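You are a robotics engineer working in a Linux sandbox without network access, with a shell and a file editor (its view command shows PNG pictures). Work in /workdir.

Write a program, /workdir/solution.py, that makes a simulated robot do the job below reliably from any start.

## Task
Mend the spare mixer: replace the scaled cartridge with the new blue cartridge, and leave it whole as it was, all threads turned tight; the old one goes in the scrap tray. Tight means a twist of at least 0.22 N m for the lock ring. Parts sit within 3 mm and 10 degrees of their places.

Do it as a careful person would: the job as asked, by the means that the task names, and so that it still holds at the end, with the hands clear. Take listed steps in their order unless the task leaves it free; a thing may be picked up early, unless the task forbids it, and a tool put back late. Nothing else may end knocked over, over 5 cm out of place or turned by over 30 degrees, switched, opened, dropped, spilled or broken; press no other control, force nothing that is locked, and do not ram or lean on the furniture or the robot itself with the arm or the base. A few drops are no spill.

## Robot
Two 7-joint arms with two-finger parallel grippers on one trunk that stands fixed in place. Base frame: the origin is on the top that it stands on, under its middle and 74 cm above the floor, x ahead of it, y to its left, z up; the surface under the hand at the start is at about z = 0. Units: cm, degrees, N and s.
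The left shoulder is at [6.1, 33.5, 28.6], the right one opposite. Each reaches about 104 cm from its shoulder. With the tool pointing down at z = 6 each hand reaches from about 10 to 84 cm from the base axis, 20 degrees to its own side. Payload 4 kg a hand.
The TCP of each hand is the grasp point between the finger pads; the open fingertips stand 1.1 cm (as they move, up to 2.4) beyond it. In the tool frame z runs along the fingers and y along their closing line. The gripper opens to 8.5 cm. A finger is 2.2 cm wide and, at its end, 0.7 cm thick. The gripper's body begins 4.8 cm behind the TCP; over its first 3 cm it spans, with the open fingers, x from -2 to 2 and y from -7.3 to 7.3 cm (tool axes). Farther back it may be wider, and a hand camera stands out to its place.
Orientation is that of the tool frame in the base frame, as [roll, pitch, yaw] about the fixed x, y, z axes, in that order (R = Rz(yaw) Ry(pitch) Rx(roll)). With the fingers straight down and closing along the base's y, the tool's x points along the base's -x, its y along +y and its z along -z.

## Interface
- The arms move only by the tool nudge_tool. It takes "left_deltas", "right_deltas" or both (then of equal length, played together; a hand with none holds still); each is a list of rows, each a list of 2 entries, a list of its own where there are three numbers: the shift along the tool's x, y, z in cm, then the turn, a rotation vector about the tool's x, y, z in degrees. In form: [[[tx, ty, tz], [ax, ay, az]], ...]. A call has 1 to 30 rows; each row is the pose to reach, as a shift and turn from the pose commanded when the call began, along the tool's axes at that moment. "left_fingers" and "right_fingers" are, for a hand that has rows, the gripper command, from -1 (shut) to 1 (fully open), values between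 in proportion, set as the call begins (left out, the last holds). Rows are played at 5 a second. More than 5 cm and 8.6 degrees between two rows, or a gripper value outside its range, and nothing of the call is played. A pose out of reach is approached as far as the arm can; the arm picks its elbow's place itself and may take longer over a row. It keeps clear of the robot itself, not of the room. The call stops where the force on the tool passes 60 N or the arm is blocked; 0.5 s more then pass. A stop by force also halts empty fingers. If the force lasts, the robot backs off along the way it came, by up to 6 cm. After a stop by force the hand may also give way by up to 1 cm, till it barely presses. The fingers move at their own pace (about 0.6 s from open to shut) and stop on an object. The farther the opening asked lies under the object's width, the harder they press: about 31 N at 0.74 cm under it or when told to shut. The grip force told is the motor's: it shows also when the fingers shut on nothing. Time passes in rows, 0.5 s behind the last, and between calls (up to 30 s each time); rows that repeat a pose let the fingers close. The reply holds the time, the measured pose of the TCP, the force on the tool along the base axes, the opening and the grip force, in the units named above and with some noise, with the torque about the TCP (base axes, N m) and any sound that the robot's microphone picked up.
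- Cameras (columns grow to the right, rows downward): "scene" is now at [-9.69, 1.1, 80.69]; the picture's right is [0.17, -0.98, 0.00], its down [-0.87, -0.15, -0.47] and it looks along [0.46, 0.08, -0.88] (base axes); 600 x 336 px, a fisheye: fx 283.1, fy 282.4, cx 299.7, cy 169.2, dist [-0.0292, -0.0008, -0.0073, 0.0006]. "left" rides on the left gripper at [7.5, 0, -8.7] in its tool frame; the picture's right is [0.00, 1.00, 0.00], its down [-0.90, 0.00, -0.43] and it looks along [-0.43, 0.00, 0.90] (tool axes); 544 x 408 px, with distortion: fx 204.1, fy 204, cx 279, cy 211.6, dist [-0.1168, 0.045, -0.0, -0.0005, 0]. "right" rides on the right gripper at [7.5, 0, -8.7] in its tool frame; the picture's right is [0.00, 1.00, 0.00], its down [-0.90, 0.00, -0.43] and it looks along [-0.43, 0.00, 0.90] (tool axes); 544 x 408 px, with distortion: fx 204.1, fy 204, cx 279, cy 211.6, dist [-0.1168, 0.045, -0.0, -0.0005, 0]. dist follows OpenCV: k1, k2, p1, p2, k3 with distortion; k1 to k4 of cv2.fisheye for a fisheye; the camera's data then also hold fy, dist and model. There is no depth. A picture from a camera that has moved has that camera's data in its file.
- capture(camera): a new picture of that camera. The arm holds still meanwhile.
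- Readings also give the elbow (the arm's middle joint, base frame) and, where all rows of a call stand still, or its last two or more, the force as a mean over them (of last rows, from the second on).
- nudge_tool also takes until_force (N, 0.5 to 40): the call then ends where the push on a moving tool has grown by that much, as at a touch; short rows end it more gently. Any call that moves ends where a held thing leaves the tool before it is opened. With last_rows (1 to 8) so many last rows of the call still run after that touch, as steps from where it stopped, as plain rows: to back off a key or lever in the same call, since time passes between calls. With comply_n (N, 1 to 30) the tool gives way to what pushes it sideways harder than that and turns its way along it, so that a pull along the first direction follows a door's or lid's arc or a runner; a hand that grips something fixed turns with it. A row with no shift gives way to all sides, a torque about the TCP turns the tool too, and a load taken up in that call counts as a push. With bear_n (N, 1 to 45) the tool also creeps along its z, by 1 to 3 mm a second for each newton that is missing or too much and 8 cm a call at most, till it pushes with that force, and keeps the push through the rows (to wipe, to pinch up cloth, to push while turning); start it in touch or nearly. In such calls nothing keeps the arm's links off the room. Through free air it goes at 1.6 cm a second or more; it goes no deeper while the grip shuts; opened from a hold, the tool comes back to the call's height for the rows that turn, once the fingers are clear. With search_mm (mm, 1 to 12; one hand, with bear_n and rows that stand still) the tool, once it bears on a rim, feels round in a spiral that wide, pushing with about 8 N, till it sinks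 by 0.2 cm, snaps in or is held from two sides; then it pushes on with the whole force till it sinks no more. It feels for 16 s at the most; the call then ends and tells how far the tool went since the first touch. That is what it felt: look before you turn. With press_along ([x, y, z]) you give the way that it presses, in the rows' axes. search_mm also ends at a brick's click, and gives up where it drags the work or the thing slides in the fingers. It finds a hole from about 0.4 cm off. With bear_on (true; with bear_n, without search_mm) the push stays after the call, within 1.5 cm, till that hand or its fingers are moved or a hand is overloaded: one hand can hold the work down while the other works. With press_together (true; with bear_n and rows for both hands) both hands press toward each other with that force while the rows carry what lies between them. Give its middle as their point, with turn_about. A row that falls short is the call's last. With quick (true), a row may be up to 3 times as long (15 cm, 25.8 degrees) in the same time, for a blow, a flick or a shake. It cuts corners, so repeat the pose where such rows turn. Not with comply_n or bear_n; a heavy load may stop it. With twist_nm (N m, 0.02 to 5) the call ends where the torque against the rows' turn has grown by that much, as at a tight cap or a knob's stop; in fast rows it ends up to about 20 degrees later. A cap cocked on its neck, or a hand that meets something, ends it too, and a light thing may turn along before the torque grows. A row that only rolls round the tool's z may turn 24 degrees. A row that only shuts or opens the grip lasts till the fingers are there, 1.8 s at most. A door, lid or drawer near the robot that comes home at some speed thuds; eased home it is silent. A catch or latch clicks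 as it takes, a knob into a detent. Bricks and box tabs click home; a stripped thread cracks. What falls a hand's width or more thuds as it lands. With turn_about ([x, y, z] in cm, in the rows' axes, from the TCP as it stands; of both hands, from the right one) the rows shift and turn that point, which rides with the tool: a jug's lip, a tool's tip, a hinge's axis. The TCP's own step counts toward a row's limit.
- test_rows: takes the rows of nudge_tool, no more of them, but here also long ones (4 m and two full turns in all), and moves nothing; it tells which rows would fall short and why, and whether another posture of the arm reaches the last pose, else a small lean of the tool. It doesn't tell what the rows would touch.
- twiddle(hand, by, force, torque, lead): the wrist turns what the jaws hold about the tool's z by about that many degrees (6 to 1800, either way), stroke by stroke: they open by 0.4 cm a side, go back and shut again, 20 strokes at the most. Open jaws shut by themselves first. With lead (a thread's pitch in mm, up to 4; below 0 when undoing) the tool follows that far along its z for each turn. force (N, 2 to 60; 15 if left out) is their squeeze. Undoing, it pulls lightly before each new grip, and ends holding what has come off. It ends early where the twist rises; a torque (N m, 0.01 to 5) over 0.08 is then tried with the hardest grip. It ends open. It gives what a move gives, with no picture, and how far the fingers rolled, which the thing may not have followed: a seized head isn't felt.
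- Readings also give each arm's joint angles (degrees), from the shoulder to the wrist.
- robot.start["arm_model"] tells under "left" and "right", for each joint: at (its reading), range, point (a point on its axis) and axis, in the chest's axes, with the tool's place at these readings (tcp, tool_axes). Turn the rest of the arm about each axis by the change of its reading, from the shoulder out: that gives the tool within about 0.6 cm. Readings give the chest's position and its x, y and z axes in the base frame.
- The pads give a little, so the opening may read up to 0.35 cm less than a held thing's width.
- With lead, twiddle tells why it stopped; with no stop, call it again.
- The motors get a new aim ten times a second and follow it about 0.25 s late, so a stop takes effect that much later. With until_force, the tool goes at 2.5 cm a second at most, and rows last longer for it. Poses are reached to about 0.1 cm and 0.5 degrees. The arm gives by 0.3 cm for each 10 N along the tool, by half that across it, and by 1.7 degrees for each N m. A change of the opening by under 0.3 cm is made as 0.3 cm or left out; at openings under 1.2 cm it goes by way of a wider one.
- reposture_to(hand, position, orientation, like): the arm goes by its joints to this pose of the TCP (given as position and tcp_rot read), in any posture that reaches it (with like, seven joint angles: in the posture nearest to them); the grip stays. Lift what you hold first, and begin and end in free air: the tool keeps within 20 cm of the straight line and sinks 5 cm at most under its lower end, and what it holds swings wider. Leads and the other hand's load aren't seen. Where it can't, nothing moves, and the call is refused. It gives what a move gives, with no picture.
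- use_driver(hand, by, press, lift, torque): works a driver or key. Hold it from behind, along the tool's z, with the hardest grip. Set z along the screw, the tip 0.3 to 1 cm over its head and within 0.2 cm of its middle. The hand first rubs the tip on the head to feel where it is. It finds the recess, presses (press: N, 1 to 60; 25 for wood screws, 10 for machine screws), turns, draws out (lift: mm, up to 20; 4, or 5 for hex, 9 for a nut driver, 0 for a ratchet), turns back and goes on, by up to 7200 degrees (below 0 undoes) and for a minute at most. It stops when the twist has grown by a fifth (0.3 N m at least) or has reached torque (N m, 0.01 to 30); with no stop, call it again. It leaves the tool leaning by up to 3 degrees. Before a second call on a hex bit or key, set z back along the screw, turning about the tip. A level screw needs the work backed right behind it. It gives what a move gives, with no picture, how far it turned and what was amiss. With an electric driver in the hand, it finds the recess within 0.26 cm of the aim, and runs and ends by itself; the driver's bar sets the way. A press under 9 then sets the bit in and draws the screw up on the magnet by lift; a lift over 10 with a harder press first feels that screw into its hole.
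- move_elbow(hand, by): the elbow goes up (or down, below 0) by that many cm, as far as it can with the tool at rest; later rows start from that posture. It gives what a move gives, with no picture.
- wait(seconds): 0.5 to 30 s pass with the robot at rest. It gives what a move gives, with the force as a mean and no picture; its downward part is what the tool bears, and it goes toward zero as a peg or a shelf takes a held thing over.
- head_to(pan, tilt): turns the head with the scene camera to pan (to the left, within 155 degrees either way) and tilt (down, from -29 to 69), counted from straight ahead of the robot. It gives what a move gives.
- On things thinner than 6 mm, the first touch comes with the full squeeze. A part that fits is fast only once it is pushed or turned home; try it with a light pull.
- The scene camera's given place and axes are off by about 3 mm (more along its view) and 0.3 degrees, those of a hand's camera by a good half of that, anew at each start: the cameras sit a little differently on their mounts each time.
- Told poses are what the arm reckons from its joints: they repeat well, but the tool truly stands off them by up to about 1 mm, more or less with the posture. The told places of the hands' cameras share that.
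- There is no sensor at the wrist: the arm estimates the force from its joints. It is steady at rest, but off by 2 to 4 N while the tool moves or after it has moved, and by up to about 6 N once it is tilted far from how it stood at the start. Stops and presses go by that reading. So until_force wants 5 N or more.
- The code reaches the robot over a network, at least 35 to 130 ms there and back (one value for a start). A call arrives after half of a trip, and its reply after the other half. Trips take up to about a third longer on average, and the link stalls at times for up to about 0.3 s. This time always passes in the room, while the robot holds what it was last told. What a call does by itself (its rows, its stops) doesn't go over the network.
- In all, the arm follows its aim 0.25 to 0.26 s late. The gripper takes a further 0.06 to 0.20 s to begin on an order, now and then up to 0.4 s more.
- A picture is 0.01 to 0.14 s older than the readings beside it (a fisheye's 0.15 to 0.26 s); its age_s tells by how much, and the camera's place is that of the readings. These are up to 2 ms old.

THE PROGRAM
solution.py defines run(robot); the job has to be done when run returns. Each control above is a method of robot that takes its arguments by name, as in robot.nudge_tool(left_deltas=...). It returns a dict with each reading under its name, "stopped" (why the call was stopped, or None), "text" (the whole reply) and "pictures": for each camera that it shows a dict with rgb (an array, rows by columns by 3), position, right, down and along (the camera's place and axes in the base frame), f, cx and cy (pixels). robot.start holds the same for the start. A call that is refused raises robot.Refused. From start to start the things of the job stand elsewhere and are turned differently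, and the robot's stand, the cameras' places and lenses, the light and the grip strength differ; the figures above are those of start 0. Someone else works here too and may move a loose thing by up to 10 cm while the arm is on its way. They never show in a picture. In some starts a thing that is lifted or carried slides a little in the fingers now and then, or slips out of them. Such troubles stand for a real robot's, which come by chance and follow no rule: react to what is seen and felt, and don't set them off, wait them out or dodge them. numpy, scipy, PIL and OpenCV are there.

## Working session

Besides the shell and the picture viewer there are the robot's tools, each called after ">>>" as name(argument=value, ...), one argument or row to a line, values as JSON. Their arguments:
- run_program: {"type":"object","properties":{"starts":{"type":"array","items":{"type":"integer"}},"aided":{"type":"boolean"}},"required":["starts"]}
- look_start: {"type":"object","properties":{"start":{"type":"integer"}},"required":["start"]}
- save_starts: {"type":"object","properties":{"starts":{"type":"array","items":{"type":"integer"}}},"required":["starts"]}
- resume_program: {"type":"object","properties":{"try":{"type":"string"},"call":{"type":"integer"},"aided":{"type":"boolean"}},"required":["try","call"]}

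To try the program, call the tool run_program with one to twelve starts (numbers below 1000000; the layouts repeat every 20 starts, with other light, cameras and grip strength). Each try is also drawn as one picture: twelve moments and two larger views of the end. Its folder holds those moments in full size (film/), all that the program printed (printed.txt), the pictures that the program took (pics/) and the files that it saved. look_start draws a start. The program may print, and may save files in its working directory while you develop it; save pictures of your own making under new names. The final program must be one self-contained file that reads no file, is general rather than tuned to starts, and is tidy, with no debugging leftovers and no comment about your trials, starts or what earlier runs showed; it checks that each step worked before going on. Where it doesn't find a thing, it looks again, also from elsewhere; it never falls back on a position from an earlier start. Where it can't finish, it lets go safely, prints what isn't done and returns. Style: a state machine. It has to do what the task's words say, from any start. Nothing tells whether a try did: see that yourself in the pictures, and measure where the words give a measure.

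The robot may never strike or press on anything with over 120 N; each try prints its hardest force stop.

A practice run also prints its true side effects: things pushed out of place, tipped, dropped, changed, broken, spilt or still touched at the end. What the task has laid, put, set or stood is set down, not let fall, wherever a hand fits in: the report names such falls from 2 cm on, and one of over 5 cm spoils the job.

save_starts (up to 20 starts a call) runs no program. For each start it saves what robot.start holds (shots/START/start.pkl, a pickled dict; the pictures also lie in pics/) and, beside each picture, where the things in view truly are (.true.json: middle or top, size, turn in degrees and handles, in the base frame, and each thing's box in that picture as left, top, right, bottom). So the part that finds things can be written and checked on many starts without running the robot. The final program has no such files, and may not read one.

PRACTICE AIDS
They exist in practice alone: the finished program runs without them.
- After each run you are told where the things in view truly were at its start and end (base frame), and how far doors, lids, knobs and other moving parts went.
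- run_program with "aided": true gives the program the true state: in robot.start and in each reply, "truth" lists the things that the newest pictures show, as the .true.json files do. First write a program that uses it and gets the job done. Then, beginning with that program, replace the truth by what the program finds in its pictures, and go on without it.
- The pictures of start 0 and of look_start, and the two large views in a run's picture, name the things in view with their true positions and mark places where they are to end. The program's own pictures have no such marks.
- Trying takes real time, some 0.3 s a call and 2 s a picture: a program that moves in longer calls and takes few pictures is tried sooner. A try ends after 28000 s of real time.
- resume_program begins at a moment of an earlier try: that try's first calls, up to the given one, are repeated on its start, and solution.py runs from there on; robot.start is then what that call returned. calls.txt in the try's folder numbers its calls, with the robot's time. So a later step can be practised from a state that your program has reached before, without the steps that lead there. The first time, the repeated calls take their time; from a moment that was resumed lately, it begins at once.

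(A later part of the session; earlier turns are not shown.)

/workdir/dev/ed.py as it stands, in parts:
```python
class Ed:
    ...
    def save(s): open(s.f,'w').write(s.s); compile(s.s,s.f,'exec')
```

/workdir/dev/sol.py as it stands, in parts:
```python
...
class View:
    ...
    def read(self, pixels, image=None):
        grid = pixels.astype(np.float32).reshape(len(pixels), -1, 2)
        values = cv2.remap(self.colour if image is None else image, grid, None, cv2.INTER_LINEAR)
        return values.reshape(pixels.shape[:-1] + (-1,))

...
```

```bash
cd /workdir/dev; sed -n 980,1410p sol.py
```

```text
        """Press the uppermost part home, and feel and hear that it is."""
        for _ in range(3):
            self.proud = self.feel(self.top, press=27 if self.top.snaps else 12)
            if self.proud < 0.35 and (self.arm.latched or not self.top.snaps):
                self.proud = 0.0
                self.done.add(self.top)
                return self.inspect
        print(f"The {self.top.name} does not go home.")
        return self.take_off

    def recover(self):
        """Get the hand empty and clear after a step has failed."""
        self.let_go()
        if self.board is None:
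            return self.find_work
        return self.survey if self.mixer is None else self.inspect

    def leave(self):
        """Take the empty hand clear of the work."""
        self.let_go()
        self.move([at_height(self.arm.pose, CEILING)])

    # ------------------------------------------------------------ what stands where

    def home(self, part):
        return at_height(self.mixer, part.seat)

    def block(self):
        middle = place(self.mixer, (3.3, 0, 0))
        return Box(make_pose(middle, BLOCK_TOP, self.mixer[YAW]), (9.3, 5.5), depth=BLOCK_TOP - BOARD_TOP)

    def ground(self, xy, inset=0.0):
        """The height of what a loose part rests on at these places."""
        tops = {BLOCK_TOP: self.block(), TRAY_FLOOR: self.tray, BOARD_TOP: self.board}
        return np.select([box.outside(xy) < -inset for box in tops.values()], list(tops))

    def standing(self, but=None):
        """Boxes round the mixer's metal, the loose parts and the robot's own trunk."""
        top = STEM_TOP if self.top else NECK_TOP
        spout = make_pose(place(self.mixer, (8, 0, 0)), 14.3, self.mixer[YAW])
        boxes = [Box(at_height(self.mixer, top), rounding=2.9, depth=top - BLOCK_TOP),
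                 Box(spout, (7, 0), 1.2, depth=5.0), TRUNK]
        if self.top is HANDLE:
            boxes += boxes_of(HANDLE, self.home(HANDLE))
        for part, pose in self.places.items():
            boxes += boxes_of(part, pose) if part is not but else []
        return boxes

    def obstacles(self, but=None):
        """All that the hand keeps clear of, with the leaflet and what stands beyond the board."""
        if self.mixer is None:
            return [Box(at_height(self.board.pose, SAFE_HEIGHT - 6), self.board.half)]
        boxes = [self.block(), *self.standing(but)]
        length, width = self.tray.half
        for x, y in ((length, 0), (-length, 0), (0, width), (0, -width)):
            middle = make_pose(place(self.tray.pose, (0.96 * x, 0.96 * y, 0)), TRAY_RIM, self.tray.pose[YAW])
            boxes.append(Box(middle, (length - abs(x), width - abs(y)), 0.25))
        for step in range(5):
            middle = place(self.board.pose, (0, -self.board.half[1] - 12 - 3 * step, 0))
            boxes.append(Box(make_pose(middle, 4.5 * (step + 1), self.board.pose[YAW]), (45, 10)))
        for end in (-1, 1):
            middle = place(self.board.pose, (end * (self.board.half[0] + 30), 0, 0))
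            boxes.append(Box(make_pose(middle, 14, self.board.pose[YAW]), (15, 45)))
        return boxes

    def balls(self, opening):
        return np.vstack([hand_balls(opening), self.held.balls]) if self.held else hand_balls(opening)

    # ------------------------------------------------------------ looking

    def look(self):
        picture = self.robot.capture(camera="left")["pictures"]["left"]
        if self.gain is None:
            self.gain = white_balance(picture["rgb"])
        return View(picture, self.gain, frame(self.arm.pose) @ self.camera_error)

    def look_down(self, xy, height, yaw, turns=range(-150, 181, 30)):
        """Take a picture with the camera straight above a place, at about this height and yaw."""
        rises = [rise for rise in (0, 3, 6, 10, 14) if height + rise - CAMERA[Z] <= CEILING]
        for rise, turn in sorted(product(rises, turns), key=lambda off: 25 * off[0] + abs(off[1])):
            hand = make_pose(xy, height + rise, wrap(yaw + turn, YAW_LOW))
            hand[:3] = place(hand, -CAMERA)
            if clearance([hand], hand_balls(8.5), self.obstacles()) > 1.2 and self.can_reach(hand):
                self.travel(hand, opening=8.5)
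                return self.look()
        raise Trouble("no place to look from is in reach")

    def look_round(self, spot):
        """Pictures of a place from above and from the sides that can be reached."""
        views = []
        with suppress(Trouble):
            views.append(self.look_down(spot, spot[Z] + 18.5, 90))
        for yaw in (0, 90, 180, 270):
            side = shifted(make_pose(spot, yaw=yaw), 11, 0)
            with suppress(Trouble):
                views.append(self.look_down(side, spot[Z] + 18.5, yaw + 90, (0, 30, -30, 150, -150, 180)))
        return views

    def vantages(self):
        spots = [(0, 2), (0, 8), (-14, 2), (14, 2), (0, -6), (-14, -5), (14, -5)]
        return [place(self.board.pose, (*spot, 0)) for spot in spots]

    def look_into_mixer(self, yaw):
        for _ in range(4):
            view = self.look_down(self.mixer, 32.5, yaw)
            seen = read_mixer(view, self.mixer)
            if seen:
                self.mixer, self.top = seen
                if apart(self.mixer, view.position) < 0.5:
                    return self.mixer
            elif (rough := find_mixer(view, self.board)) is not None:
                self.mixer = rough
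            else:
                break
        self.mixer = None
        raise Trouble("the mixer is not where it was")

    def look_at_tray(self):
        for spot, height in [(self.tray.pose, 26), *((spot, 40) for spot in self.vantages())]:
            view = self.look_down(spot, height, yaw=90)
            if tray := find_tray(view):
                self.tray = tray
                return view
        raise Trouble("the tray is not to be seen")

    def sightings(self, view, part):
        """Rough poses of the patches in a picture that could be this part, the likeliest first."""
        around = Box(shifted(self.board.pose, 0, 8.5), np.add(self.board.half, (12, 9)), depth=0)
        mask = part.colour(view.smooth) & view.stands_out() & view.covered([around])
        mask &= ~view.covered(self.standing(but=part), 0.3)
        blobs = [blob for blob in view.blobs(closed(mask, 7), BOARD_TOP + 2, bridge=2.0)
                 if 0.2 < blob.area / part.area < 4 and blob.girth > 0.6]
        blobs.sort(key=lambda blob: abs(np.log(blob.area / part.area)))
        return [make_pose(blob.core, self.ground(blob.core), bearing(blob.middle - blob.core))
                for blob in blobs]

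    def measure(self, part, guess):
        """A loose part's exact pose, if it is about where it is thought to be."""
        for _ in range(4):
            self.places[part] = guess
            height = max(guess[Z] + part.shape[-1][2] + 14.5, 19.7)
            view = self.look_down(guess, height, guess[YAW] if part is HANDLE else 90)
            pose, quality = read_part(view, part, at_height(guess, self.ground(guess)))
            if quality > 0.55 and apart(pose, view.position) < 0.5:
                self.places[part] = pose
                return pose
            guesses = [pose] if quality > 0.55 else self.sightings(view, part)
            if not guesses:
                break
            guess = min(guesses, key=lambda other: apart(other, guess))
        del self.places[part]
        return None

    def locate(self, part):
        """Find a loose part: first where it was, then all over the board."""
        if part in self.places and (pose := self.measure(part, self.places[part])) is not None:
            return pose
        for spot in self.vantages():
            for guess in self.sightings(self.look_down(spot, 40, yaw=0), part)[:2]:
                if (pose := self.measure(part, guess)) is not None:
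                    return pose
        raise Trouble(f"the {part.name} is not to be seen")

    def search(self, part):
        """Find a part that may lie anyhow, beginning where it was last known to be."""
        last, tried = self.places.pop(part, self.board.pose), []
        for spot in [last, *self.vantages()]:
            with suppress(Trouble):
                guesses = self.sightings(self.look_down(spot, 40, yaw=0), part)
                for guess in sorted(guesses, key=lambda guess: apart(guess, last)):
                    if any(apart(guess, other) < 2 for other in tried):
                        continue
                    tried.append(guess)
                    near = shifted(guess, 2.5 * (part is HANDLE), 0)
                    if len(views := self.look_round(near)) > 1:
                        pose, clarity = read_fallen(views, part, near, self.standing(), self.ground)
                        if clarity > 0.11:
                            self.places[part] = pose
                            return pose
        raise Trouble(f"the {part.name} is not to be seen")

    def still_there(self, part, pose):
        seen, quality = self.look().fit(part.edges[:2], pose)
        return quality > 0.25 and apart(seen, pose) < 0.6

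    # ------------------------------------------------------------ going

    def route(self, goal, opening):
        """Up, over and down to a pose, no higher than is needed to pass what stands between."""
        start, balls = self.arm.pose, self.balls(opening)
        boxes = [*self.obstacles(), Box(self.board.pose, (100, 100))]
        for height in [*np.arange(max(start[Z], goal[Z]), CEILING), CEILING]:
            corners = [at_height(start, height), at_height(goal, height)]
            if clearance(np.linspace(*corners, 40), balls, boxes) > (2.2 if self.held else 1.0):
                break
        goals = corners + [goal]
        return [pose for pose, last in zip(goals, [start] + corners) if np.abs(pose - last).max() > 0.01]

    def ease_arm(self):
        if self.arm.is_cramped():
            over = make_pose(self.board.pose, SAFE_HEIGHT, self.arm.pose[YAW])
            self.arm.follow(self.route(over, self.arm.opening) or [over])
            with suppress(self.robot.Refused):
                self.arm.straighten()

    def can_reach(self, goal, *further):
        """Whether the hand can get to a pose and on to further ones, and from there up again."""
        way_back = at_height(goal, max(goal[Z], PASSING_HEIGHT))
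        return self.arm.can_follow([*self.route(goal, self.arm.opening), *further, goal, way_back])

    def check_hold(self):
        if self.held and abs(self.arm.opening - self.held.width) > 0.45:
            raise Trouble(f"the {self.held.part.name} has slipped")

    def move(self, goals, **options):
        stopped = self.arm.follow(goals, **options)
        self.check_hold()
        if stopped or np.linalg.norm((self.arm.pose - goals[-1])[:3]) > 1.2:
            raise Trouble(stopped or "the hand falls short")

    def travel(self, goal, opening=None):
        if opening is not None and self.arm.pose[Z] < 11:
            self.move([at_height(self.arm.pose, 11)])
        goals = self.route(goal, max(opening or 0, self.arm.opening))
        self.move(goals or [goal], opening=opening, step=2.5 if self.held else 4.0)

    def settle(self, goal):
        for _ in range(3):
            if apart(self.arm.pose, goal) > 0.04 or abs(self.arm.pose[Z] - goal[Z]) > 0.1:
                self.move([goal])

    def touch(self, lowest):
        """Go straight down until something bears the hand twice alike. Gives the height of that."""
        goal, last = at_height(self.arm.pose, lowest), np.inf
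        for _ in range(4):
            stopped = self.arm.follow([goal], step=0.25, until_force=6)
            self.check_hold()
            height = self.arm.pose[Z]
            if last - height < 0.2:
                return last
            if not stopped:
                break
            last = height
        raise Trouble("nothing is felt under the hand")

    # ------------------------------------------------------------ handling

    def reach_round(self, hand, width):
        """Bring the open fingers down on both sides of a part on the mixer."""
        self.travel(raised(hand, 4.5), opening=width + 2)
        self.lower_to(hand)

    def lower_to(self, hand):
        for _ in range(2):
            self.arm.follow([hand], step=0.5, until_force=8)
            if np.linalg.norm((self.arm.pose - hand)[:3]) < 0.3:
                return self.settle(hand)
        raise Trouble("something is under the fingers")

    def pinch(self, width, slack=0.35):
        self.arm.stay(opening=0)
        if abs(self.arm.opening - width) > slack:
            raise Trouble(f"the fingers hold {self.arm.opening:.1f} cm, not {width:.1f}")

    def grab(self, part, pose, hand, width, slack=0.35):
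        """Shut the fingers, which centre the part between them."""
        miss = frame(hand).T @ (self.arm.pose - hand)[:3] * [1, 0, 1]
        self.pinch(width, slack)
        self.held = Hold(part, pose, np.r_[place(hand, miss), hand[3:]], self.arm.opening)
        self.places.pop(part, None)

    def release(self):
        self.held = None
        self.arm.stay(opening=self.arm.opening + 2)
        self.move([backed(self.arm.pose, 4.5)])

    def let_go(self):
        """Set down what is still held, or note where it was lost, and raise the open hand."""
        self.arm.stay(5)
        if self.held and self.arm.opening > 0.4:
            self.held.width = self.arm.opening
            return self.set_down()
        if self.held:
            self.astray, self.held = self.held.part, None
            self.places[self.astray] = make_pose(self.arm.pose, BOARD_TOP)
        self.arm.stay(opening=self.arm.opening + 1.5)
        self.arm.follow([backed(self.arm.pose, 4)], step=1.5)
        self.move([at_height(self.arm.pose, max(self.arm.pose[Z], PASSING_HEIGHT))])

    def stands_ready(self, part, pose):
        """Whether a part stands square where the hand can get at it."""
        axis = frame(pose)[:, Z]
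        exact = self.measure(part, pose) if axis[Z] > 0.9 else None
        return exact is not None and frame(exact)[:, Z] @ axis > 0.992 and bool(self.grasps(part, exact))

    def grasps(self, part, pose):
        """Poses of the hand on a loose part, with the part's, the best first."""
        choices = []
        for turn in part.grip_turns or range(0, 360, 30):
            yaw = wrap(turn + (pose[YAW] if part.grip_turns else 90), YAW_LOW)
            own = pose if part.grip_turns else make_pose(pose, pose[Z], yaw)
            for lean in (0, 15, -15, 30, -30):
                tilt = pose[TILT] * np.cos(np.radians(turn)) + lean
                hand = hand_on(place(pose, (0, 0, part.grip - PADS)), yaw, tilt, self.ground(pose))
                room = clearance([hand], hand_balls(part.width + 2), self.obstacles(but=part))
                if room > 0.1:
                    cost = abs(lean) + 0.03 * abs(yaw - MID_YAW) - 8 * min(room, 2)
                    choices.append((cost, hand, own))
        return [choice[1:] for choice in sorted(choices, key=lambda choice: choice[0])]

    def pick_up(self, part):
        for _ in range(4):
            for hand, pose in self.grasps(part, self.locate(part)):
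                if self.can_reach(hand):
                    break
            else:
                raise Trouble(f"the hand cannot get at the {part.name}")
            self.travel(raised(hand, 5), opening=part.width + 2)
            if self.still_there(part, pose):
                self.lower_to(hand)
                if self.still_there(part, pose):
                    return self.grab(part, pose, hand, part.width)
        raise Trouble(f"the {part.name} does not keep its place")

    def pinches(self, part, pose):
        """Poses of the hand on a part that lies anyhow, with their costs and the widths between the pads."""
        boxes = self.obstacles(but=part)
        for point, lines, width in part.pinches:
            balls, centre = hand_balls(width + 1.5), place(pose, point)
            level = [way for way in lines @ frame(pose).T if abs(way[Z]) < 0.25]
            for way, side, tilt in product(level, (-90, 90), (*range(-60, 61, 15), -68, 68)):
                ground = self.ground(centre + np.outer((-1, 0, 1), way) * (width / 2 + 1)).max() + 0.1
                hand = hand_on(centre, wrap(bearing(way) + side, YAW_LOW), tilt, ground)
                approach = [hand, backed(hand, 2.5), *(raised(backed(hand, 5), by) for by in (0, 3, 6, 9))]
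                room, hold = clearance(approach, balls, boxes), Hold(part, pose, hand, width)
                if (room > 0 and ground < centre[Z] and hold.fits(width + 1.5)
                        and underside(hand, balls[balls[:, Z] > 3]) > max(ground, BOARD_TOP)):
                    cost = hold.landings()[0][0] + 0.08 * abs(tilt) + 4 * np.hypot(*point[:2])
                    yield cost - 5 * min(room, 1.5), hand, width

    def take_as_it_lies(self, part, pose):
        """Grip a fallen part so that the hand can turn it as near upright as may be."""
        for _, hand, width in sorted(self.pinches(part, pose), key=lambda choice: choice[0]):
            if self.can_reach(backed(hand, 5), hand):
                self.travel(backed(hand, 5), opening=width + 1.5)
                self.lower_to(hand)
                self.grab(part, pose, hand, width, slack=0.8)
                return self.move([backed(hand, 5)], step=1.0)
        raise Trouble(f"the hand cannot get at the {part.name}")

    def free_spots(self, landing):
        """Poses of the hand that leave the held part in the open, or in the tray if it is scrap."""
        length, width = np.subtract(self.board.half, 4.0)
        spots = place(self.board.pose, np.mgrid[-length:length:1.5, -width:width:1.0, 0:1].reshape(3, -1).T)
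        handy, spout = shifted(self.mixer, -2, 9), shifted(self.mixer, 20, 0)
        spots = sorted(spots[self.ground(spots) == BOARD_TOP],
                       key=lambda spot: apart(spot, handy) - 0.6 * apart(spot, spout))
        places = [([at_height(self.tray.pose, TRAY_FLOOR)[:3]], 0.2)] * (self.held.part is OLD) + [(spots, 1.5)]
        yaws = [wrap(self.mixer[YAW] + turn, YAW_LOW) for turn in range(0, 360, 30)]
        yaws.sort(key=lambda yaw: 4 * abs(wrap(2 * (yaw - self.mixer[YAW]))) + abs(yaw - self.arm.pose[YAW]))
        balls, boxes = self.balls(self.held.width + 2), self.obstacles()
        for (spots, room), yaw in product(places, yaws):
            hand = landing + make_pose(yaw=yaw)
            hand[:2] -= place(hand, self.held.balls[:, :3]).mean(0)[:2]
            hands = (hand + make_pose(spot, spot[Z]) for spot in spots)
            yield from islice((hand for hand in hands
                               if self.board.outside(place(hand, self.held.balls[:, :3])).max() < -1.5
                               and clearance([hand, backed(hand, 4.5)], balls, boxes) > room), 0, 12, 6)

    def set_down(self):
        part = self.held.part
        for _, landing in self.held.landings()[:5]:
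            for hand in self.free_spots(landing):
                if self.can_reach(hand):
                    self.travel(raised(hand, 2.5))
                    self.touch(hand[Z] - 2.0)
                    foot = place(hand, self.held.offset)
                    yaw = bearing(frame(hand) @ self.held.axes[:, X])
                    self.places[part] = make_pose(foot, self.ground(foot), yaw)
                    return self.release()
        raise Trouble(f"there is no room for the {part.name}")

    def turn_ring(self, hand, end, rate):
        """Roll the wrist toward the yaw `end`, with a new grip at the pose `hand` if it is there.

        Gives how far it went, and whether the ring's twist stopped it.
        """
        if abs(end - self.arm.pose[YAW]) < 20:
            self.arm.stay(opening=RING.width + 1.5)
            self.arm.roll(hand[YAW] - self.arm.pose[YAW], 22)
            self.settle(hand)
            self.pinch(RING.width)
        before = self.arm.pose[YAW]
        stopped = self.arm.roll(end - before, rate, PITCH, twist_nm=TIGHT)
        if stopped and "torque" not in stopped:
            raise Trouble(stopped)
        return abs(self.arm.pose[YAW] - before), bool(stopped)

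    def pull_ring(self):
        """Whether a light pull lifts the gripped ring."""
        hand = self.arm.pose
        if self.arm.follow([raised(hand, 1.5)], step=0.25, until_force=6):
            self.arm.follow([hand], step=0.5)
        else:
            self.held = Hold(RING, raised(hand, -RING.grip), hand, RING.width)
        return self.held is not None

    def feel(self, part, press=0):
        """Rest the fingertips on a part on the mixer. Gives how far it stands above its seat."""
        opening, height = part.probe
        hand = at_height(self.mixer, height)
        self.travel(raised(hand, 3.5), opening=opening)
        self.arm.stay(2)
        felt = self.touch(height - 0.8)
        if press and felt < height + 0.6:
            self.arm.stay(10, bear_n=press)
            felt = self.arm.pose[Z]
        above = raised(hand, 4)
        if self.arm.follow([above]):
            self.move([above])
        return felt - height


def run(robot):
    Job(robot).run()
```

```bash
cd /workdir/dev; cat wrap.py; echo ------; cat prep_inject.py; echo ------; cat sr.py; echo -----; cat sm.py; cat ed.py
```

```text
# ======================= dev wrapper =======================
import pickle, sys, traceback, builtins, time as _time
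_LOG = open('log.txt', 'w')
def log(*a):
    print(*a, file=_LOG); _LOG.flush()
_print = builtins.print
np.set_printoptions(precision=2, suppress=True, linewidth=200)
NAMES = ['blue cartridge', 'lock ring', 'dome cover', 'mixer handle', 'scaled cartridge', 'spare mixer', 'scrap tray']
def _axis(t):
    a = np.radians(t['yaw']); k = {'spare mixer': 4.87, 'mixer handle': 3.38, 'blue cartridge': -0.15, 'scaled cartridge': -0.15}.get(t['name'], 0)
    return np.array(t['centre'][:2]) + k * np.array([np.cos(a), np.sin(a)])
class Proxy:
    def __init__(s, r):
        s.r = r; s.start = r.start; s.Refused = r.Refused; s.T = {}; s.data = []; s.falls = []; s.last = r.start; s.job = None; s.n = 0; s.rel = None; s.note(r.start)
    def note(s, rep):
        held = s.job.held.part.name.replace('handle', 'mixer handle') if s.job and s.job.held else None
        if not held: s.rel = None
        for t in rep.get('truth') or []:
            n = t['name']
            if n not in NAMES: continue
            o = s.T.get(n)
            if n == held:
                R = Rotation.from_euler('xyz', s.last['left_tcp_rot'], degrees=True).as_matrix()
                rel = R.T @ (np.array(t['centre']) - s.last['left_position'])
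                if s.rel is None: s.rel = (rel, t['tilt'])
                elif np.linalg.norm(rel - s.rel[0]) > 0.25 or abs(t['tilt'] - s.rel[1]) > 2:
                    log('   !! INHAND', s.last['time'], n, rel - s.rel[0], 'tilt', t['tilt'], t['centre'], 'op', s.last['left_opening']); s.rel = (rel, t['tilt'])
            elif o and (np.linalg.norm(np.array(o['centre']) - t['centre']) > 0.25 or (n != 'lock ring' and abs(wrap(o['yaw'] - t['yaw'])) > 2)):
                log('   !! MOVED', s.last['time'], n, o['centre'], o['yaw'], '->', t['centre'], t['yaw'], t['tilt'])
            s.T[n] = t
    def __getattr__(s, name):
        f = getattr(s.r, name)
        def g(**kw):
            s.n += 1
            if s.n > globals().get('LIMIT', 900): raise RuntimeError('call limit')
            rep = f(**kw)
            if 'left_position' in rep:
                s.last = rep
                if rep['stopped'] and 'as much as was asked' not in rep['stopped']: log('   !! STOP', s.n, rep['time'], rep['left_position'], rep['stopped'])
                if rep.get('heard'): log('   heard', rep['time'], rep['heard'])
            s.note(rep)
            if name == 'capture':
                s.data.append(dict(call=s.n, state=s.state, pic=rep['pictures'][kw['camera']], last={k: v for k, v in s.last.items() if k not in ('pictures', 'truth')}, known=dict(s.T), gain=s.job.gain, err=s.job.camera_error.copy()))
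            if name == 'test_rows' and 'every row is in reach' not in rep: log('   unreachable', rep['text'][:150].replace('\n', ' | '))
            return rep
        return g
def _trace(cls, name, fmt=None, state=False):
    f = getattr(cls, name)
    def g(self, *a, **k):
        if state: P.state = name; log(name.upper(), 'call', P.n, 't', P.last['time'], self.top.name if self.top else None)
        r = f(self, *a, **k)
        if fmt: log('  ', name, *fmt(self, a, r))
        return r
    g.__name__ = name; setattr(cls, name, g)
def _err(name, pose):
    t = P.T.get(name.replace('handle', 'mixer handle'))
    if t is None or pose is None: return ''
    return 'err', pose[:2] - (_foot(t['name'])[:2] if t['name'] in CEN else _axis(t)), round(wrap(pose[3] - t['yaw'] - 180), 1), 'tilt', t['tilt']
for _n in STATES if 'STATES' in globals() else 'find_work survey inspect take_off unscrew put_away scrap retrieve put_on tighten press_home recover leave'.split(): _trace(Job, _n, state=True)
_trace(Job, 'look_into_mixer', lambda s, a, r: (r, s.top and s.top.name, *_err('spare mixer', r)))
_trace(Job, 'measure', lambda s, a, r: (a[0].name, r, *_err(a[0].name, r)))
CEN = {'mixer handle': (3.39, 0, 1.45), 'blue cartridge': (-0.15, 0, 3.4), 'scaled cartridge': (-0.15, 0, 3.4), 'dome cover': (0, 0, 1.45), 'lock ring': (0, 0, 0.85)}
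def _foot(n):
    t = P.T[n]; p = make_pose(t['centre'], t['centre'][2], t['yaw'] + 180, t['tilt']); p[:3] = place(p, -np.array(CEN[n])); return p
def _hold(s):
    if not s.held or not P.T: return ()
    n = s.held.part.name.replace('handle', 'mixer handle')
    if n not in P.T: return ()
    f = _foot(n); h = s.arm.pose; e = (f - np.r_[place(h, s.held.offset), angles_of(frame(h) @ s.held.axes)])[:5]; e[3] = wrap(e[3])
    return 'true-believed', e, 'off axis', f[:2] - _axis(P.T['spare mixer']) if apart(f, s.mixer) < 2 else ''
_trace(Job, 'touch', lambda s, a, r: (r, 'lowest', round(a[0], 2), *_hold(s)))
_trace(Job, 'feel', lambda s, a, r: (a[0].name, round(r, 2)))
_trace(Job, 'grab', lambda s, a, r: (a[0].name, s.arm.pose, s.held.offset, s.arm.opening))
_trace(Job, 'search', lambda s, a, r: (a[0].name, r, 'TRUE', [P.T.get(a[0].name.replace('handle', 'mixer handle'), {}).get(k) for k in ('centre', 'yaw', 'tilt')]))
_trace(Job, 'stands_ready', lambda s, a, r: (r,))
_trace(Job, 'still_there', lambda s, a, r: (r,))
_st = Arm.straighten
def _s(s):
    j = s.reading('joint angles'); t = s.reply['time']
    try: _st(s)
    finally: log('   straighten', j, '->', s.reading('joint angles'), round(s.reply['time'] - t, 1), [l for l in s.reply['text'].split('\n') if not l.startswith(('left_', 'right_', 'chest', 'head', 'time'))])
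Arm.straighten = _s
_trace(Job, 'release', lambda s, a, r: (s.arm.pose,))
_trace(Arm, 'roll', lambda s, a, r: (round(a[0]), 'yaw', round(s.pose[3], 1), 'z', s.pose[2], 'T', s.reading('ft_torque')[2], 'F', s.reading('wrist_force'), bool(r), P.T.get('lock ring', {}).get('yaw')))
_fit = View.fit
def _f(self, edges, pose, **k):
    r = _fit(self, edges, pose, **k); _LOG.write(' q%.2f/%.2f' % (r[1], apart(r[0], pose))); return r
View.fit = _f
_rf = read_fallen
def read_fallen(views, part, near, hidden, ground):
    t = _time.process_time(); r = _rf(views, part, near, hidden, ground); log('   fallen', part.name, r[0], round(float(r[1]), 3), round(_time.process_time() - t, 1))
    j = P.job; P.falls.append(dict(idx=len(P.data) - len(views), n=len(views), part=part.name, near=near, hidden=[vars(b) for b in hidden], mixer=j.mixer.copy(), board=vars(j.board), tray=vars(j.tray), top=j.top and j.top.name, places={k.name: v for k, v in j.places.items()})); return r
def run(robot):
    global P
    P = Proxy(robot); P.state = ''
    def pr(*a, **k):
        if k.get('file') is None: log('  ##', *a)
        _print(*a, **k)
    builtins.print = pr
    P.job = Job(P)
    try:
        if 'prepare' in globals(): prepare(P.job)
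        P.job.run()
    except Exception:
        log(traceback.format_exc()); _print(traceback.format_exc()[-600:])
    finally:
        builtins.print = _print
        log('END', P.n, P.last['time'], [(n, t['centre'], t['yaw'], t['tilt']) for n, t in P.T.items()])
        pickle.dump(P.data, open('data.pkl', 'wb')); pickle.dump(P.falls, open('falls.pkl', 'wb'))
------

LIMIT = 1500
def prepare(job):
    rng = np.random.default_rng(int(abs(P.start['left_position'][0]) * 100) + globals().get('SEED', 0))
    plan = {}
    for part in globals().get('DROP', (HANDLE, DOME, RING, OLD, BLUE)):
        plan[part] = 'put_away' if part is OLD else 'put_on' if part is BLUE else rng.choice(['put_away', 'put_on'])
    follow = job.arm.follow
    def dropping(goals, step=4.0, **o):
        if job.held and step == 2.5 and plan.get(job.held.part) == P.state:
            del plan[job.held.part]
            poses = job.arm.way(goals, step, 8.0)
            high = [i for i, p in enumerate(poses[:28]) if underside(p, job.held.balls) > 11 and 3.5 < apart(p, job.mixer)] or [min(len(poses) // 2, 28)]
            k = int(rng.choice(high))
            if job.arm.play(job.arm.rows(poses[:k + 1])): return job.arm.reply['stopped']
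            log('   INJECT', job.held.part.name, poses[k][:3] - job.mixer[:3])
            job.arm.play(job.arm.rows([poses[k]] * 2 + [at_height(p, poses[k][Z]) for p in poses[k + 1:k + 2]]), opening=job.held.width + 1.0)
            job.arm.stay(opening=0)
            return 'the held thing left the tool'
        return follow(goals, step, **o)
    job.arm.follow = dropping
    job.visits[job.recover] = -5
------
import sys,glob,re
for d in sorted(glob.glob('/workdir/runs/%s*'%sys.argv[1]),key=lambda s:int(re.findall(r'start(\d+)',s)[0])):
    L=open(d+'/log.txt').read().split('\n')
    print('==',d.split('/')[-1],([l for l in L if l.startswith('END')]+[''])[0][:16])
    st='';last=None;n=0
    for l in L:
        l=re.sub(r' q\d\.\d\d/\d+\.\d\d','',l).strip(); l=re.sub(r' +',' ',l)
        if re.match(r'[A-Z_]+ call',l): st=l.split()[0][:8]+'@'+l.split()[2]; continue
        show=l.startswith(('##','search','INJECT')) or 'Error' in l or ('!! STOP' in l and 'torque grew' not in l and not st.startswith('PRESS'))
        if st.startswith('RETR') and l.startswith(('grab','release')): show=True
        if st.startswith('RETR') and l.startswith('fallen') and float(l.split()[-2])<0.13: show=True
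        if 'slipped' in l and last and last.startswith('INJECT'): show=False
        if show:
            l=re.sub(r'(\d+\.\d)\d',r'\1',l) if not l.startswith('fallen') else l
            print('  ',st,l[:130]); last=l; n+=1
            if n>int(sys.argv[2]) if len(sys.argv)>2 else 0: print('   ...'); break
-----
import sys,glob,re
for d in sorted(glob.glob('/workdir/runs/%s_start*'%sys.argv[1]),key=lambda s:int(s.split('start')[-1])):
    L=open(d+'/log.txt').read().split('\n')
    print('==',d.split('/')[-1],[l for l in L if l.startswith('END')][0][:16])
    st=''
    for l in L:
        l=re.sub(r' q\d\.\d\d/\d+\.\d\d','',l).strip()
        if re.match(r'[A-Z_]+ call',l): st=l.split()[0]+'@'+l.split()[2]; continue
        show=False
        if l.startswith('##') and 'is mended' not in l: show=True
        if 'Traceback' in l or 'Error' in l: show=True
        if '!! STOP' in l and 'torque grew' not in l and not (st.startswith('PRESS') and 'left the tool' in l): show=True; l=l.replace('; the commanded pose is now the measured one','').replace('stopped in ','').replace('(left hand)','')
        if '!! INHAND' in l: show=True
        if '!! MOVED' in l and not (st.startswith('UNSCREW') and 'lock ring' in l) and not (st.startswith('PUT_AWAY') and 'handle' in l and l.endswith('19')): show=True
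        m=re.match(r'touch ([\d.]+) lowest ([\d.]+) true-bel',l)
        if m and st.startswith('PUT_ON') and float(m[1])-float(m[2])>(1.45 if 15<float(m[2])<16 else 1.15): show=True
        if l.startswith('feel') and float(l.split()[-1])>0.15: show=True
        if 'still_there False' in l: show=True
        if l.startswith('measure') and 'None' in l: show=True
        if show: print('  ',st,l[:150])
class Ed:
    def __init__(s,f): s.f=f; s.s=open(f).read()
    def rep(s,a,b):
        assert s.s.count(a)==1,(s.s.count(a),a)
        s.s=s.s.replace(a,b)
    def fn(s,name,new,indent=4):
        """replace a def (up to the next def/class/section at the same or lower indent)"""
        import re
        m=list(re.finditer(r'^%sdef %s\('%(' '*indent,name),s.s,re.M)); assert len(m)==1,(name,len(m))
        a=m[0].start(); e=re.compile(r'\n\n+(?= {0,%d}[^ \n])'%indent).search(s.s,a)
        end=e.start()+1 if e else len(s.s)
        if not new: end=e.end()
        s.s=s.s[:a]+new+s.s[end:]
    def save(s): open(s.f,'w').write(s.s); compile(s.s,s.f,'exec')
```

```bash
cd /workdir; cp dev/sol.py solution.py; python -c "compile(open('solution.py').read(),'s','exec')"
```

```text
(no output)
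```

>>> run_program(
  starts=[40,41,42],
)

```text
start 40: the program ran to its end; ended at 493 s after 288 calls; force stops 0; side effects: none; picture: runs/032_start40/film.png
truly, at the start (base frame, cm): blue cartridge middle [33.1, 24.2, 4.4], turned 158.0 degrees; dome cover middle [30.1, -1.5, 15.3], turned -90.0 degrees; mixer handle middle [30.1, 1.9, 18.5], turned -90.0 degrees; mixer scrap top [34.6, -19.5, 1.4], turned -90.0 degrees; mixer leaflet middle [54.4, -22.8, 13.3], turned -90.0 degrees; scrap tray middle [34.6, -19.5, 2.3], turned -90.0 degrees; spare mixer middle [30.1, 3.4, 8.1], turned -90.0 degrees; mixer parts board middle [28.6, 1.0, 0.5], turned -90.0 degrees
truly, at the end (base frame, cm): dome cover middle [30.0, -1.5, 15.3], turned -89.0 degrees; mixer handle middle [30.1, 1.9, 18.5], turned -91.0 degrees; scaled cartridge middle [34.5, -19.7, 4.8], turned -90.0 degrees; mixer scrap top [34.6, -19.5, 1.4], turned -90.0 degrees; spare mixer middle [30.0, 3.4, 8.1], turned -90.0 degrees; mixer parts board middle [28.6, 1.0, 0.5], turned -90.0 degrees; mixer leaflet middle [54.4, -22.8, 13.3], turned -90.0 degrees; scrap tray middle [34.6, -19.5, 2.3], turned -90.0 degrees
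The mixer is mended.

start 41: the program ran to its end; ended at 580 s after 399 calls; force stops 0; side effects: none; picture: runs/032_start41/film.png
truly, at the start (base frame, cm): blue cartridge middle [34.6, 26.5, 4.4], turned -15.0 degrees; dome cover middle [35.1, -1.5, 15.3], turned -90.0 degrees; mixer handle middle [35.1, 1.9, 18.5], turned -90.0 degrees; mixer scrap top [39.6, -19.5, 1.4], turned -90.0 degrees; mixer leaflet middle [62.1, -22.8, 13.3], turned -93.0 degrees; scrap tray middle [39.6, -19.5, 2.3], turned -90.0 degrees; spare mixer middle [35.1, 3.4, 8.1], turned -90.0 degrees; square flask middle [54.6, 6.0, 83.0], turned -84.0 degrees; tidy tray middle [56.6, -14.0, 78.2], turned -90.0 degrees; tidy parts board middle [59.1, -14.0, 78.7], turned -90.0 degrees; sponge cradle middle [53.1, -34.0, 79.1], turned -95.0 degrees; mixer parts board middle [33.6, 1.0, 0.5], turned -90.0 degrees
truly, at the end (base frame, cm): blue cartridge middle [34.6, 26.5, 4.4], turned -15.0 degrees; dome cover middle [35.1, -1.5, 15.3], turned -90.0 degrees; mixer handle middle [47.1, 1.0, 2.1], turned -78.0 degrees; mixer scrap top [39.6, -19.5, 1.4], turned -90.0 degrees; scrap tray middle [39.6, -19.5, 2.3], turned -90.0 degrees; spare mixer middle [35.1, 3.4, 8.1], turned -90.0 degrees; mixer leaflet middle [62.1, -22.8, 13.3], turned -93.0 degrees; mixer parts board middle [33.6, 1.0, 0.5], turned -90.0 degrees
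put_away: the handle has slipped
retrieve: the hand cannot get at the handle
retrieve: the hand cannot get at the handle
retrieve: the hand cannot get at the handle
retrieve: the hand cannot get at the handle
retrieve: the hand cannot get at the handle
retrieve: the hand cannot get at the handle
retrieve: the hand cannot get at the handle
retrieve: the hand cannot get at the handle
retrieve: the hand cannot get at the handle
retrieve: the hand cannot get at the handle
retrieve: the hand cannot get at the handle
retrieve: the hand cannot get at the handle
retrieve: the hand cannot get at the handle
retrieve: the hand cannot get at the handle
Not done: scaled cartridge, blue cartridge, lock ring, dome cover, handle not in place.

start 42: the program ran to its end; ended at 474 s after 283 calls; force stops 0; side effects: none; picture: runs/032_start42/film.png
truly, at the start (base frame, cm): blue cartridge middle [33.8, 27.4, 4.4], turned 116.0 degrees; dome cover middle [35.1, 3.5, 15.3], turned -90.0 degrees; mixer handle middle [35.1, 6.9, 18.5], turned -90.0 degrees; mixer scrap top [39.6, -14.5, 1.4], turned -90.0 degrees; scrap tray middle [39.6, -14.5, 2.3], turned -90.0 degrees; spare mixer middle [35.1, 8.4, 8.1], turned -90.0 degrees; mixer parts board middle [33.6, 6.0, 0.5], turned -90.0 degrees; mixer leaflet middle [62.1, -25.8, 13.3], turned -88.0 degrees
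truly, at the end (base frame, cm): dome cover middle [35.1, 3.5, 15.3], turned -89.0 degrees; mixer handle middle [35.2, 6.9, 18.5], turned -92.0 degrees; scaled cartridge middle [39.7, -14.8, 4.8], turned -90.0 degrees; mixer scrap top [39.6, -14.5, 1.4], turned -90.0 degrees; spare mixer middle [35.1, 8.4, 8.1], turned -90.0 degrees; mixer parts board middle [33.6, 6.0, 0.5], turned -90.0 degrees; mixer leaflet middle [62.1, -25.8, 13.3], turned -88.0 degrees; scrap tray middle [39.6, -14.5, 2.3], turned -90.0 degrees
The mixer is mended.
```

View /workdir/runs/032_start41/film.png

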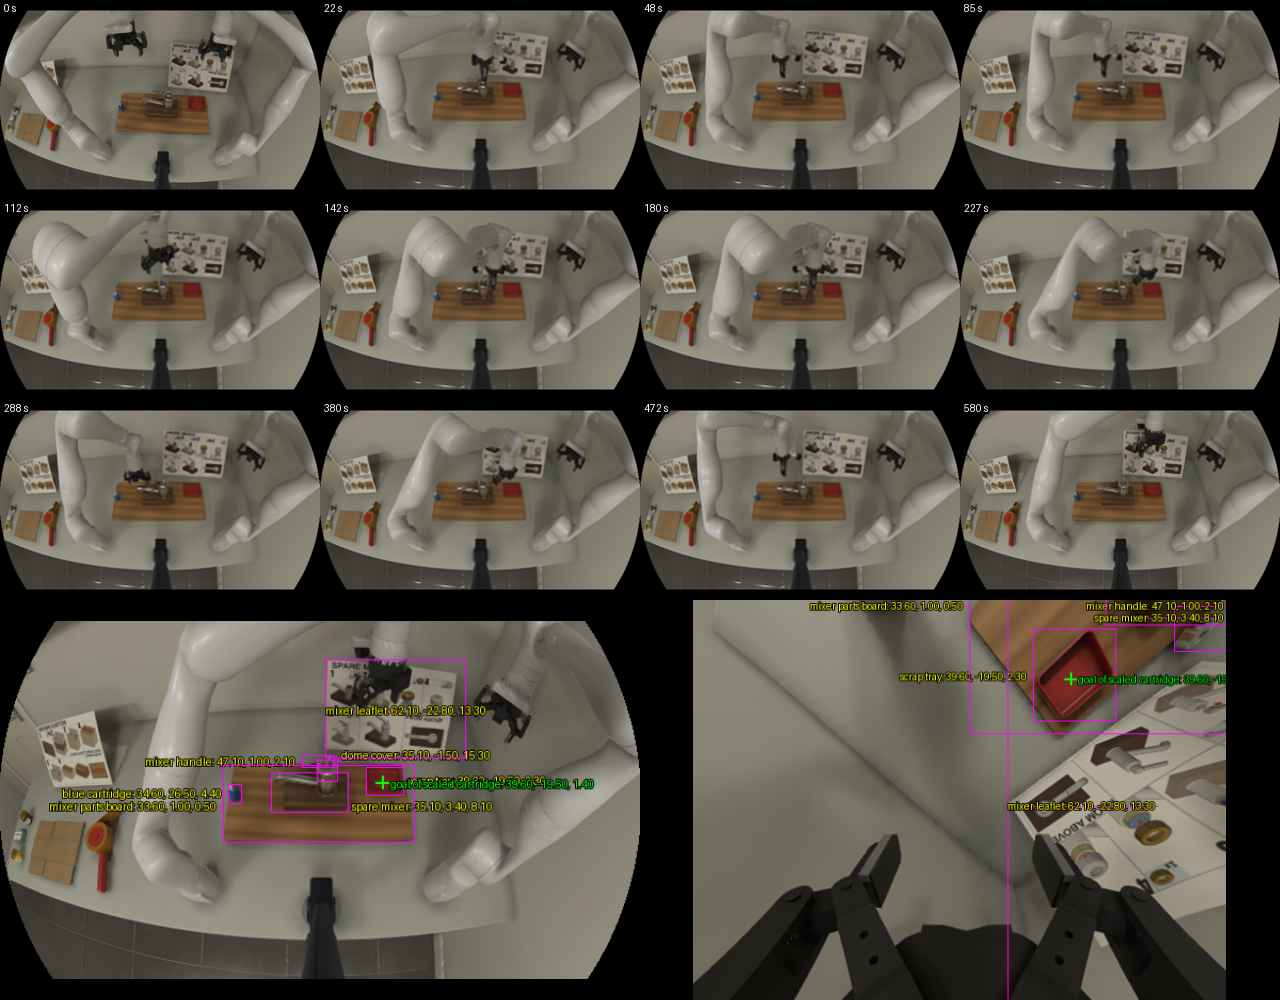

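```bash
cd /workdir/runs/032_start41; ls; ls pics | head -40; head -50 calls.txt | cut -c1-220
```

```text
calls.txt
film
film.png
pics
printed.txt
solution.py
000_left.json
000_left.png
000_right.json
000_right.png
000_scene.json
000_scene.png
002_scene.json
002_scene.png
008_left.json
008_left.png
011_left.json
011_left.png
015_left.json
015_left.png
018_left.json
018_left.png
038_left.json
038_left.png
041_left.json
041_left.png
045_left.json
045_left.png
048_left.json
048_left.png
052_left.json
052_left.png
055_left.json
055_left.png
059_left.json
059_left.png
068_left.json
068_left.png
071_left.json
071_left.png
075_left.json
075_left.png
078_left.json
078_left.png
082_left.json
082_left.png
1 1.1 s head_to
2 1.2 s capture
3 2.5 s move_elbow
4 5.1 s nudge_tool
5 5.2 s test_rows
6 7.9 s nudge_tool
7 8.0 s capture
8 8.5 s test_rows
9 10.1 s nudge_tool
10 10.2 s capture
11 10.4 s test_rows
12 16.2 s nudge_tool
13 16.3 s capture
14 16.4 s test_rows
15 20.0 s nudge_tool
16 20.1 s capture
17 21.7 s nudge_tool
18 24.3 s nudge_tool
19 25.3 s nudge_tool
20 26.2 s nudge_tool
21 27.2 s nudge_tool
22 28.8 s nudge_tool
23 30.0 s nudge_tool
24 30.1 s test_rows
25 31.4 s nudge_tool
26 33.0 s nudge_tool
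27 34.7 s nudge_tool
28 36.1 s nudge_tool
29 37.1 s nudge_tool
30 37.2 s test_rows
31 39.2 s nudge_tool
32 39.2 s capture
33 39.4 s test_rows
34 43.1 s nudge_tool
35 43.2 s capture
36 43.5 s test_rows
37 47.9 s nudge_tool
38 47.9 s capture
39 48.0 s test_rows
40 50.4 s nudge_tool
41 50.5 s capture
42 50.6 s test_rows
43 53.7 s nudge_tool
44 53.8 s capture
45 53.9 s test_rows
46 58.3 s nudge_tool
47 58.4 s capture
48 58.5 s test_rows
49 61.5 s nudge_tool
50 61.5 s capture
```

```bash
cd /workdir/runs/032_start41; python -c "
from PIL import Image
fs=['038','041','045','048','052','055']
W=Image.new('RGB',(544*3,408*2))
for i,f in enumerate(fs): W.paste(Image.open('pics/%s_left.png'%f),(544*(i%3),408*(i//3)))
W.save('/workdir/pics/m.png')"; cat /workdir/shots/1/pics/*scene*.true.json | head -60
```

```text
{"time_s": 0.0, "things": [{"name": "blue cartridge", "centre": [34.6, 26.5, 4.4], "size": [3.8, 3.5, 6.8], "yaw": -15.0, "tilt": 0, "foot_top_z": [1.0, 7.8], "box": [294, 268, 306, 283]}, {"name": "dome cover", "centre": [35.1, -1.5, 15.3], "size": [5.5, 5.5, 2.9], "yaw": -90.0, "tilt": 0, "foot_top_z": [13.8, 16.7], "box": [379, 280, 401, 300]}, {"name": "mixer handle", "centre": [35.1, 1.9, 18.5], "size": [10.2, 3.4, 2.9], "yaw": -90.0, "tilt": 0, "foot_top_z": [17.0, 20.0], "box": [363, 266, 402, 293]}, {"name": "mixer scrap", "top": [39.6, -19.5, 1.4], "size": [10.4, 8.4], "yaw": -90.0}, {"name": "spare mixer", "centre": [35.1, 3.4, 8.1], "size": [21.7, 11.0, 14.2], "yaw": -90.0, "tilt": 0, "foot_top_z": [1.0, 15.2], "box": [335, 270, 407, 334]}, {"name": "tidy tray", "centre": [56.6, -14.0, 78.2], "size": [24.0, 10.4, 2.4], "yaw": -90.0, "tilt": 0, "foot_top_z": [77.0, 79.4], "box": [463, 29, 566, 79]}, {"name": "tidy parts board", "centre": [59.1, -14.0, 78.7],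 "size": [56.0, 27.0, 5.4], "yaw": -90.0, "tilt": 0, "foot_top_z": [76.0, 81.4], "box": [384, 4, 600, 113]}, {"name": "mixer parts board", "centre": [33.6, 1.0, 0.5], "size": [56.0, 27.0, 1.0], "yaw": -90.0, "tilt": 0, "foot_top_z": [0.0, 1.0], "box": [272, 242, 465, 387]}, {"name": "sponge cradle", "centre": [53.1, -34.0, 79.1], "size": [8.2, 5.4, 4.2], "yaw": -95.0, "tilt": 0, "foot_top_z": [77.0, 81.2], "box": [565, 63, 599, 104]}, {"name": "scrap tray", "centre": [39.6, -19.5, 2.3], "size": [11.0, 9.0, 2.5], "yaw": -90.0, "tilt": 0, "foot_top_z": [1.0, 3.5], "box": [413, 290, 455, 333]}]}
```

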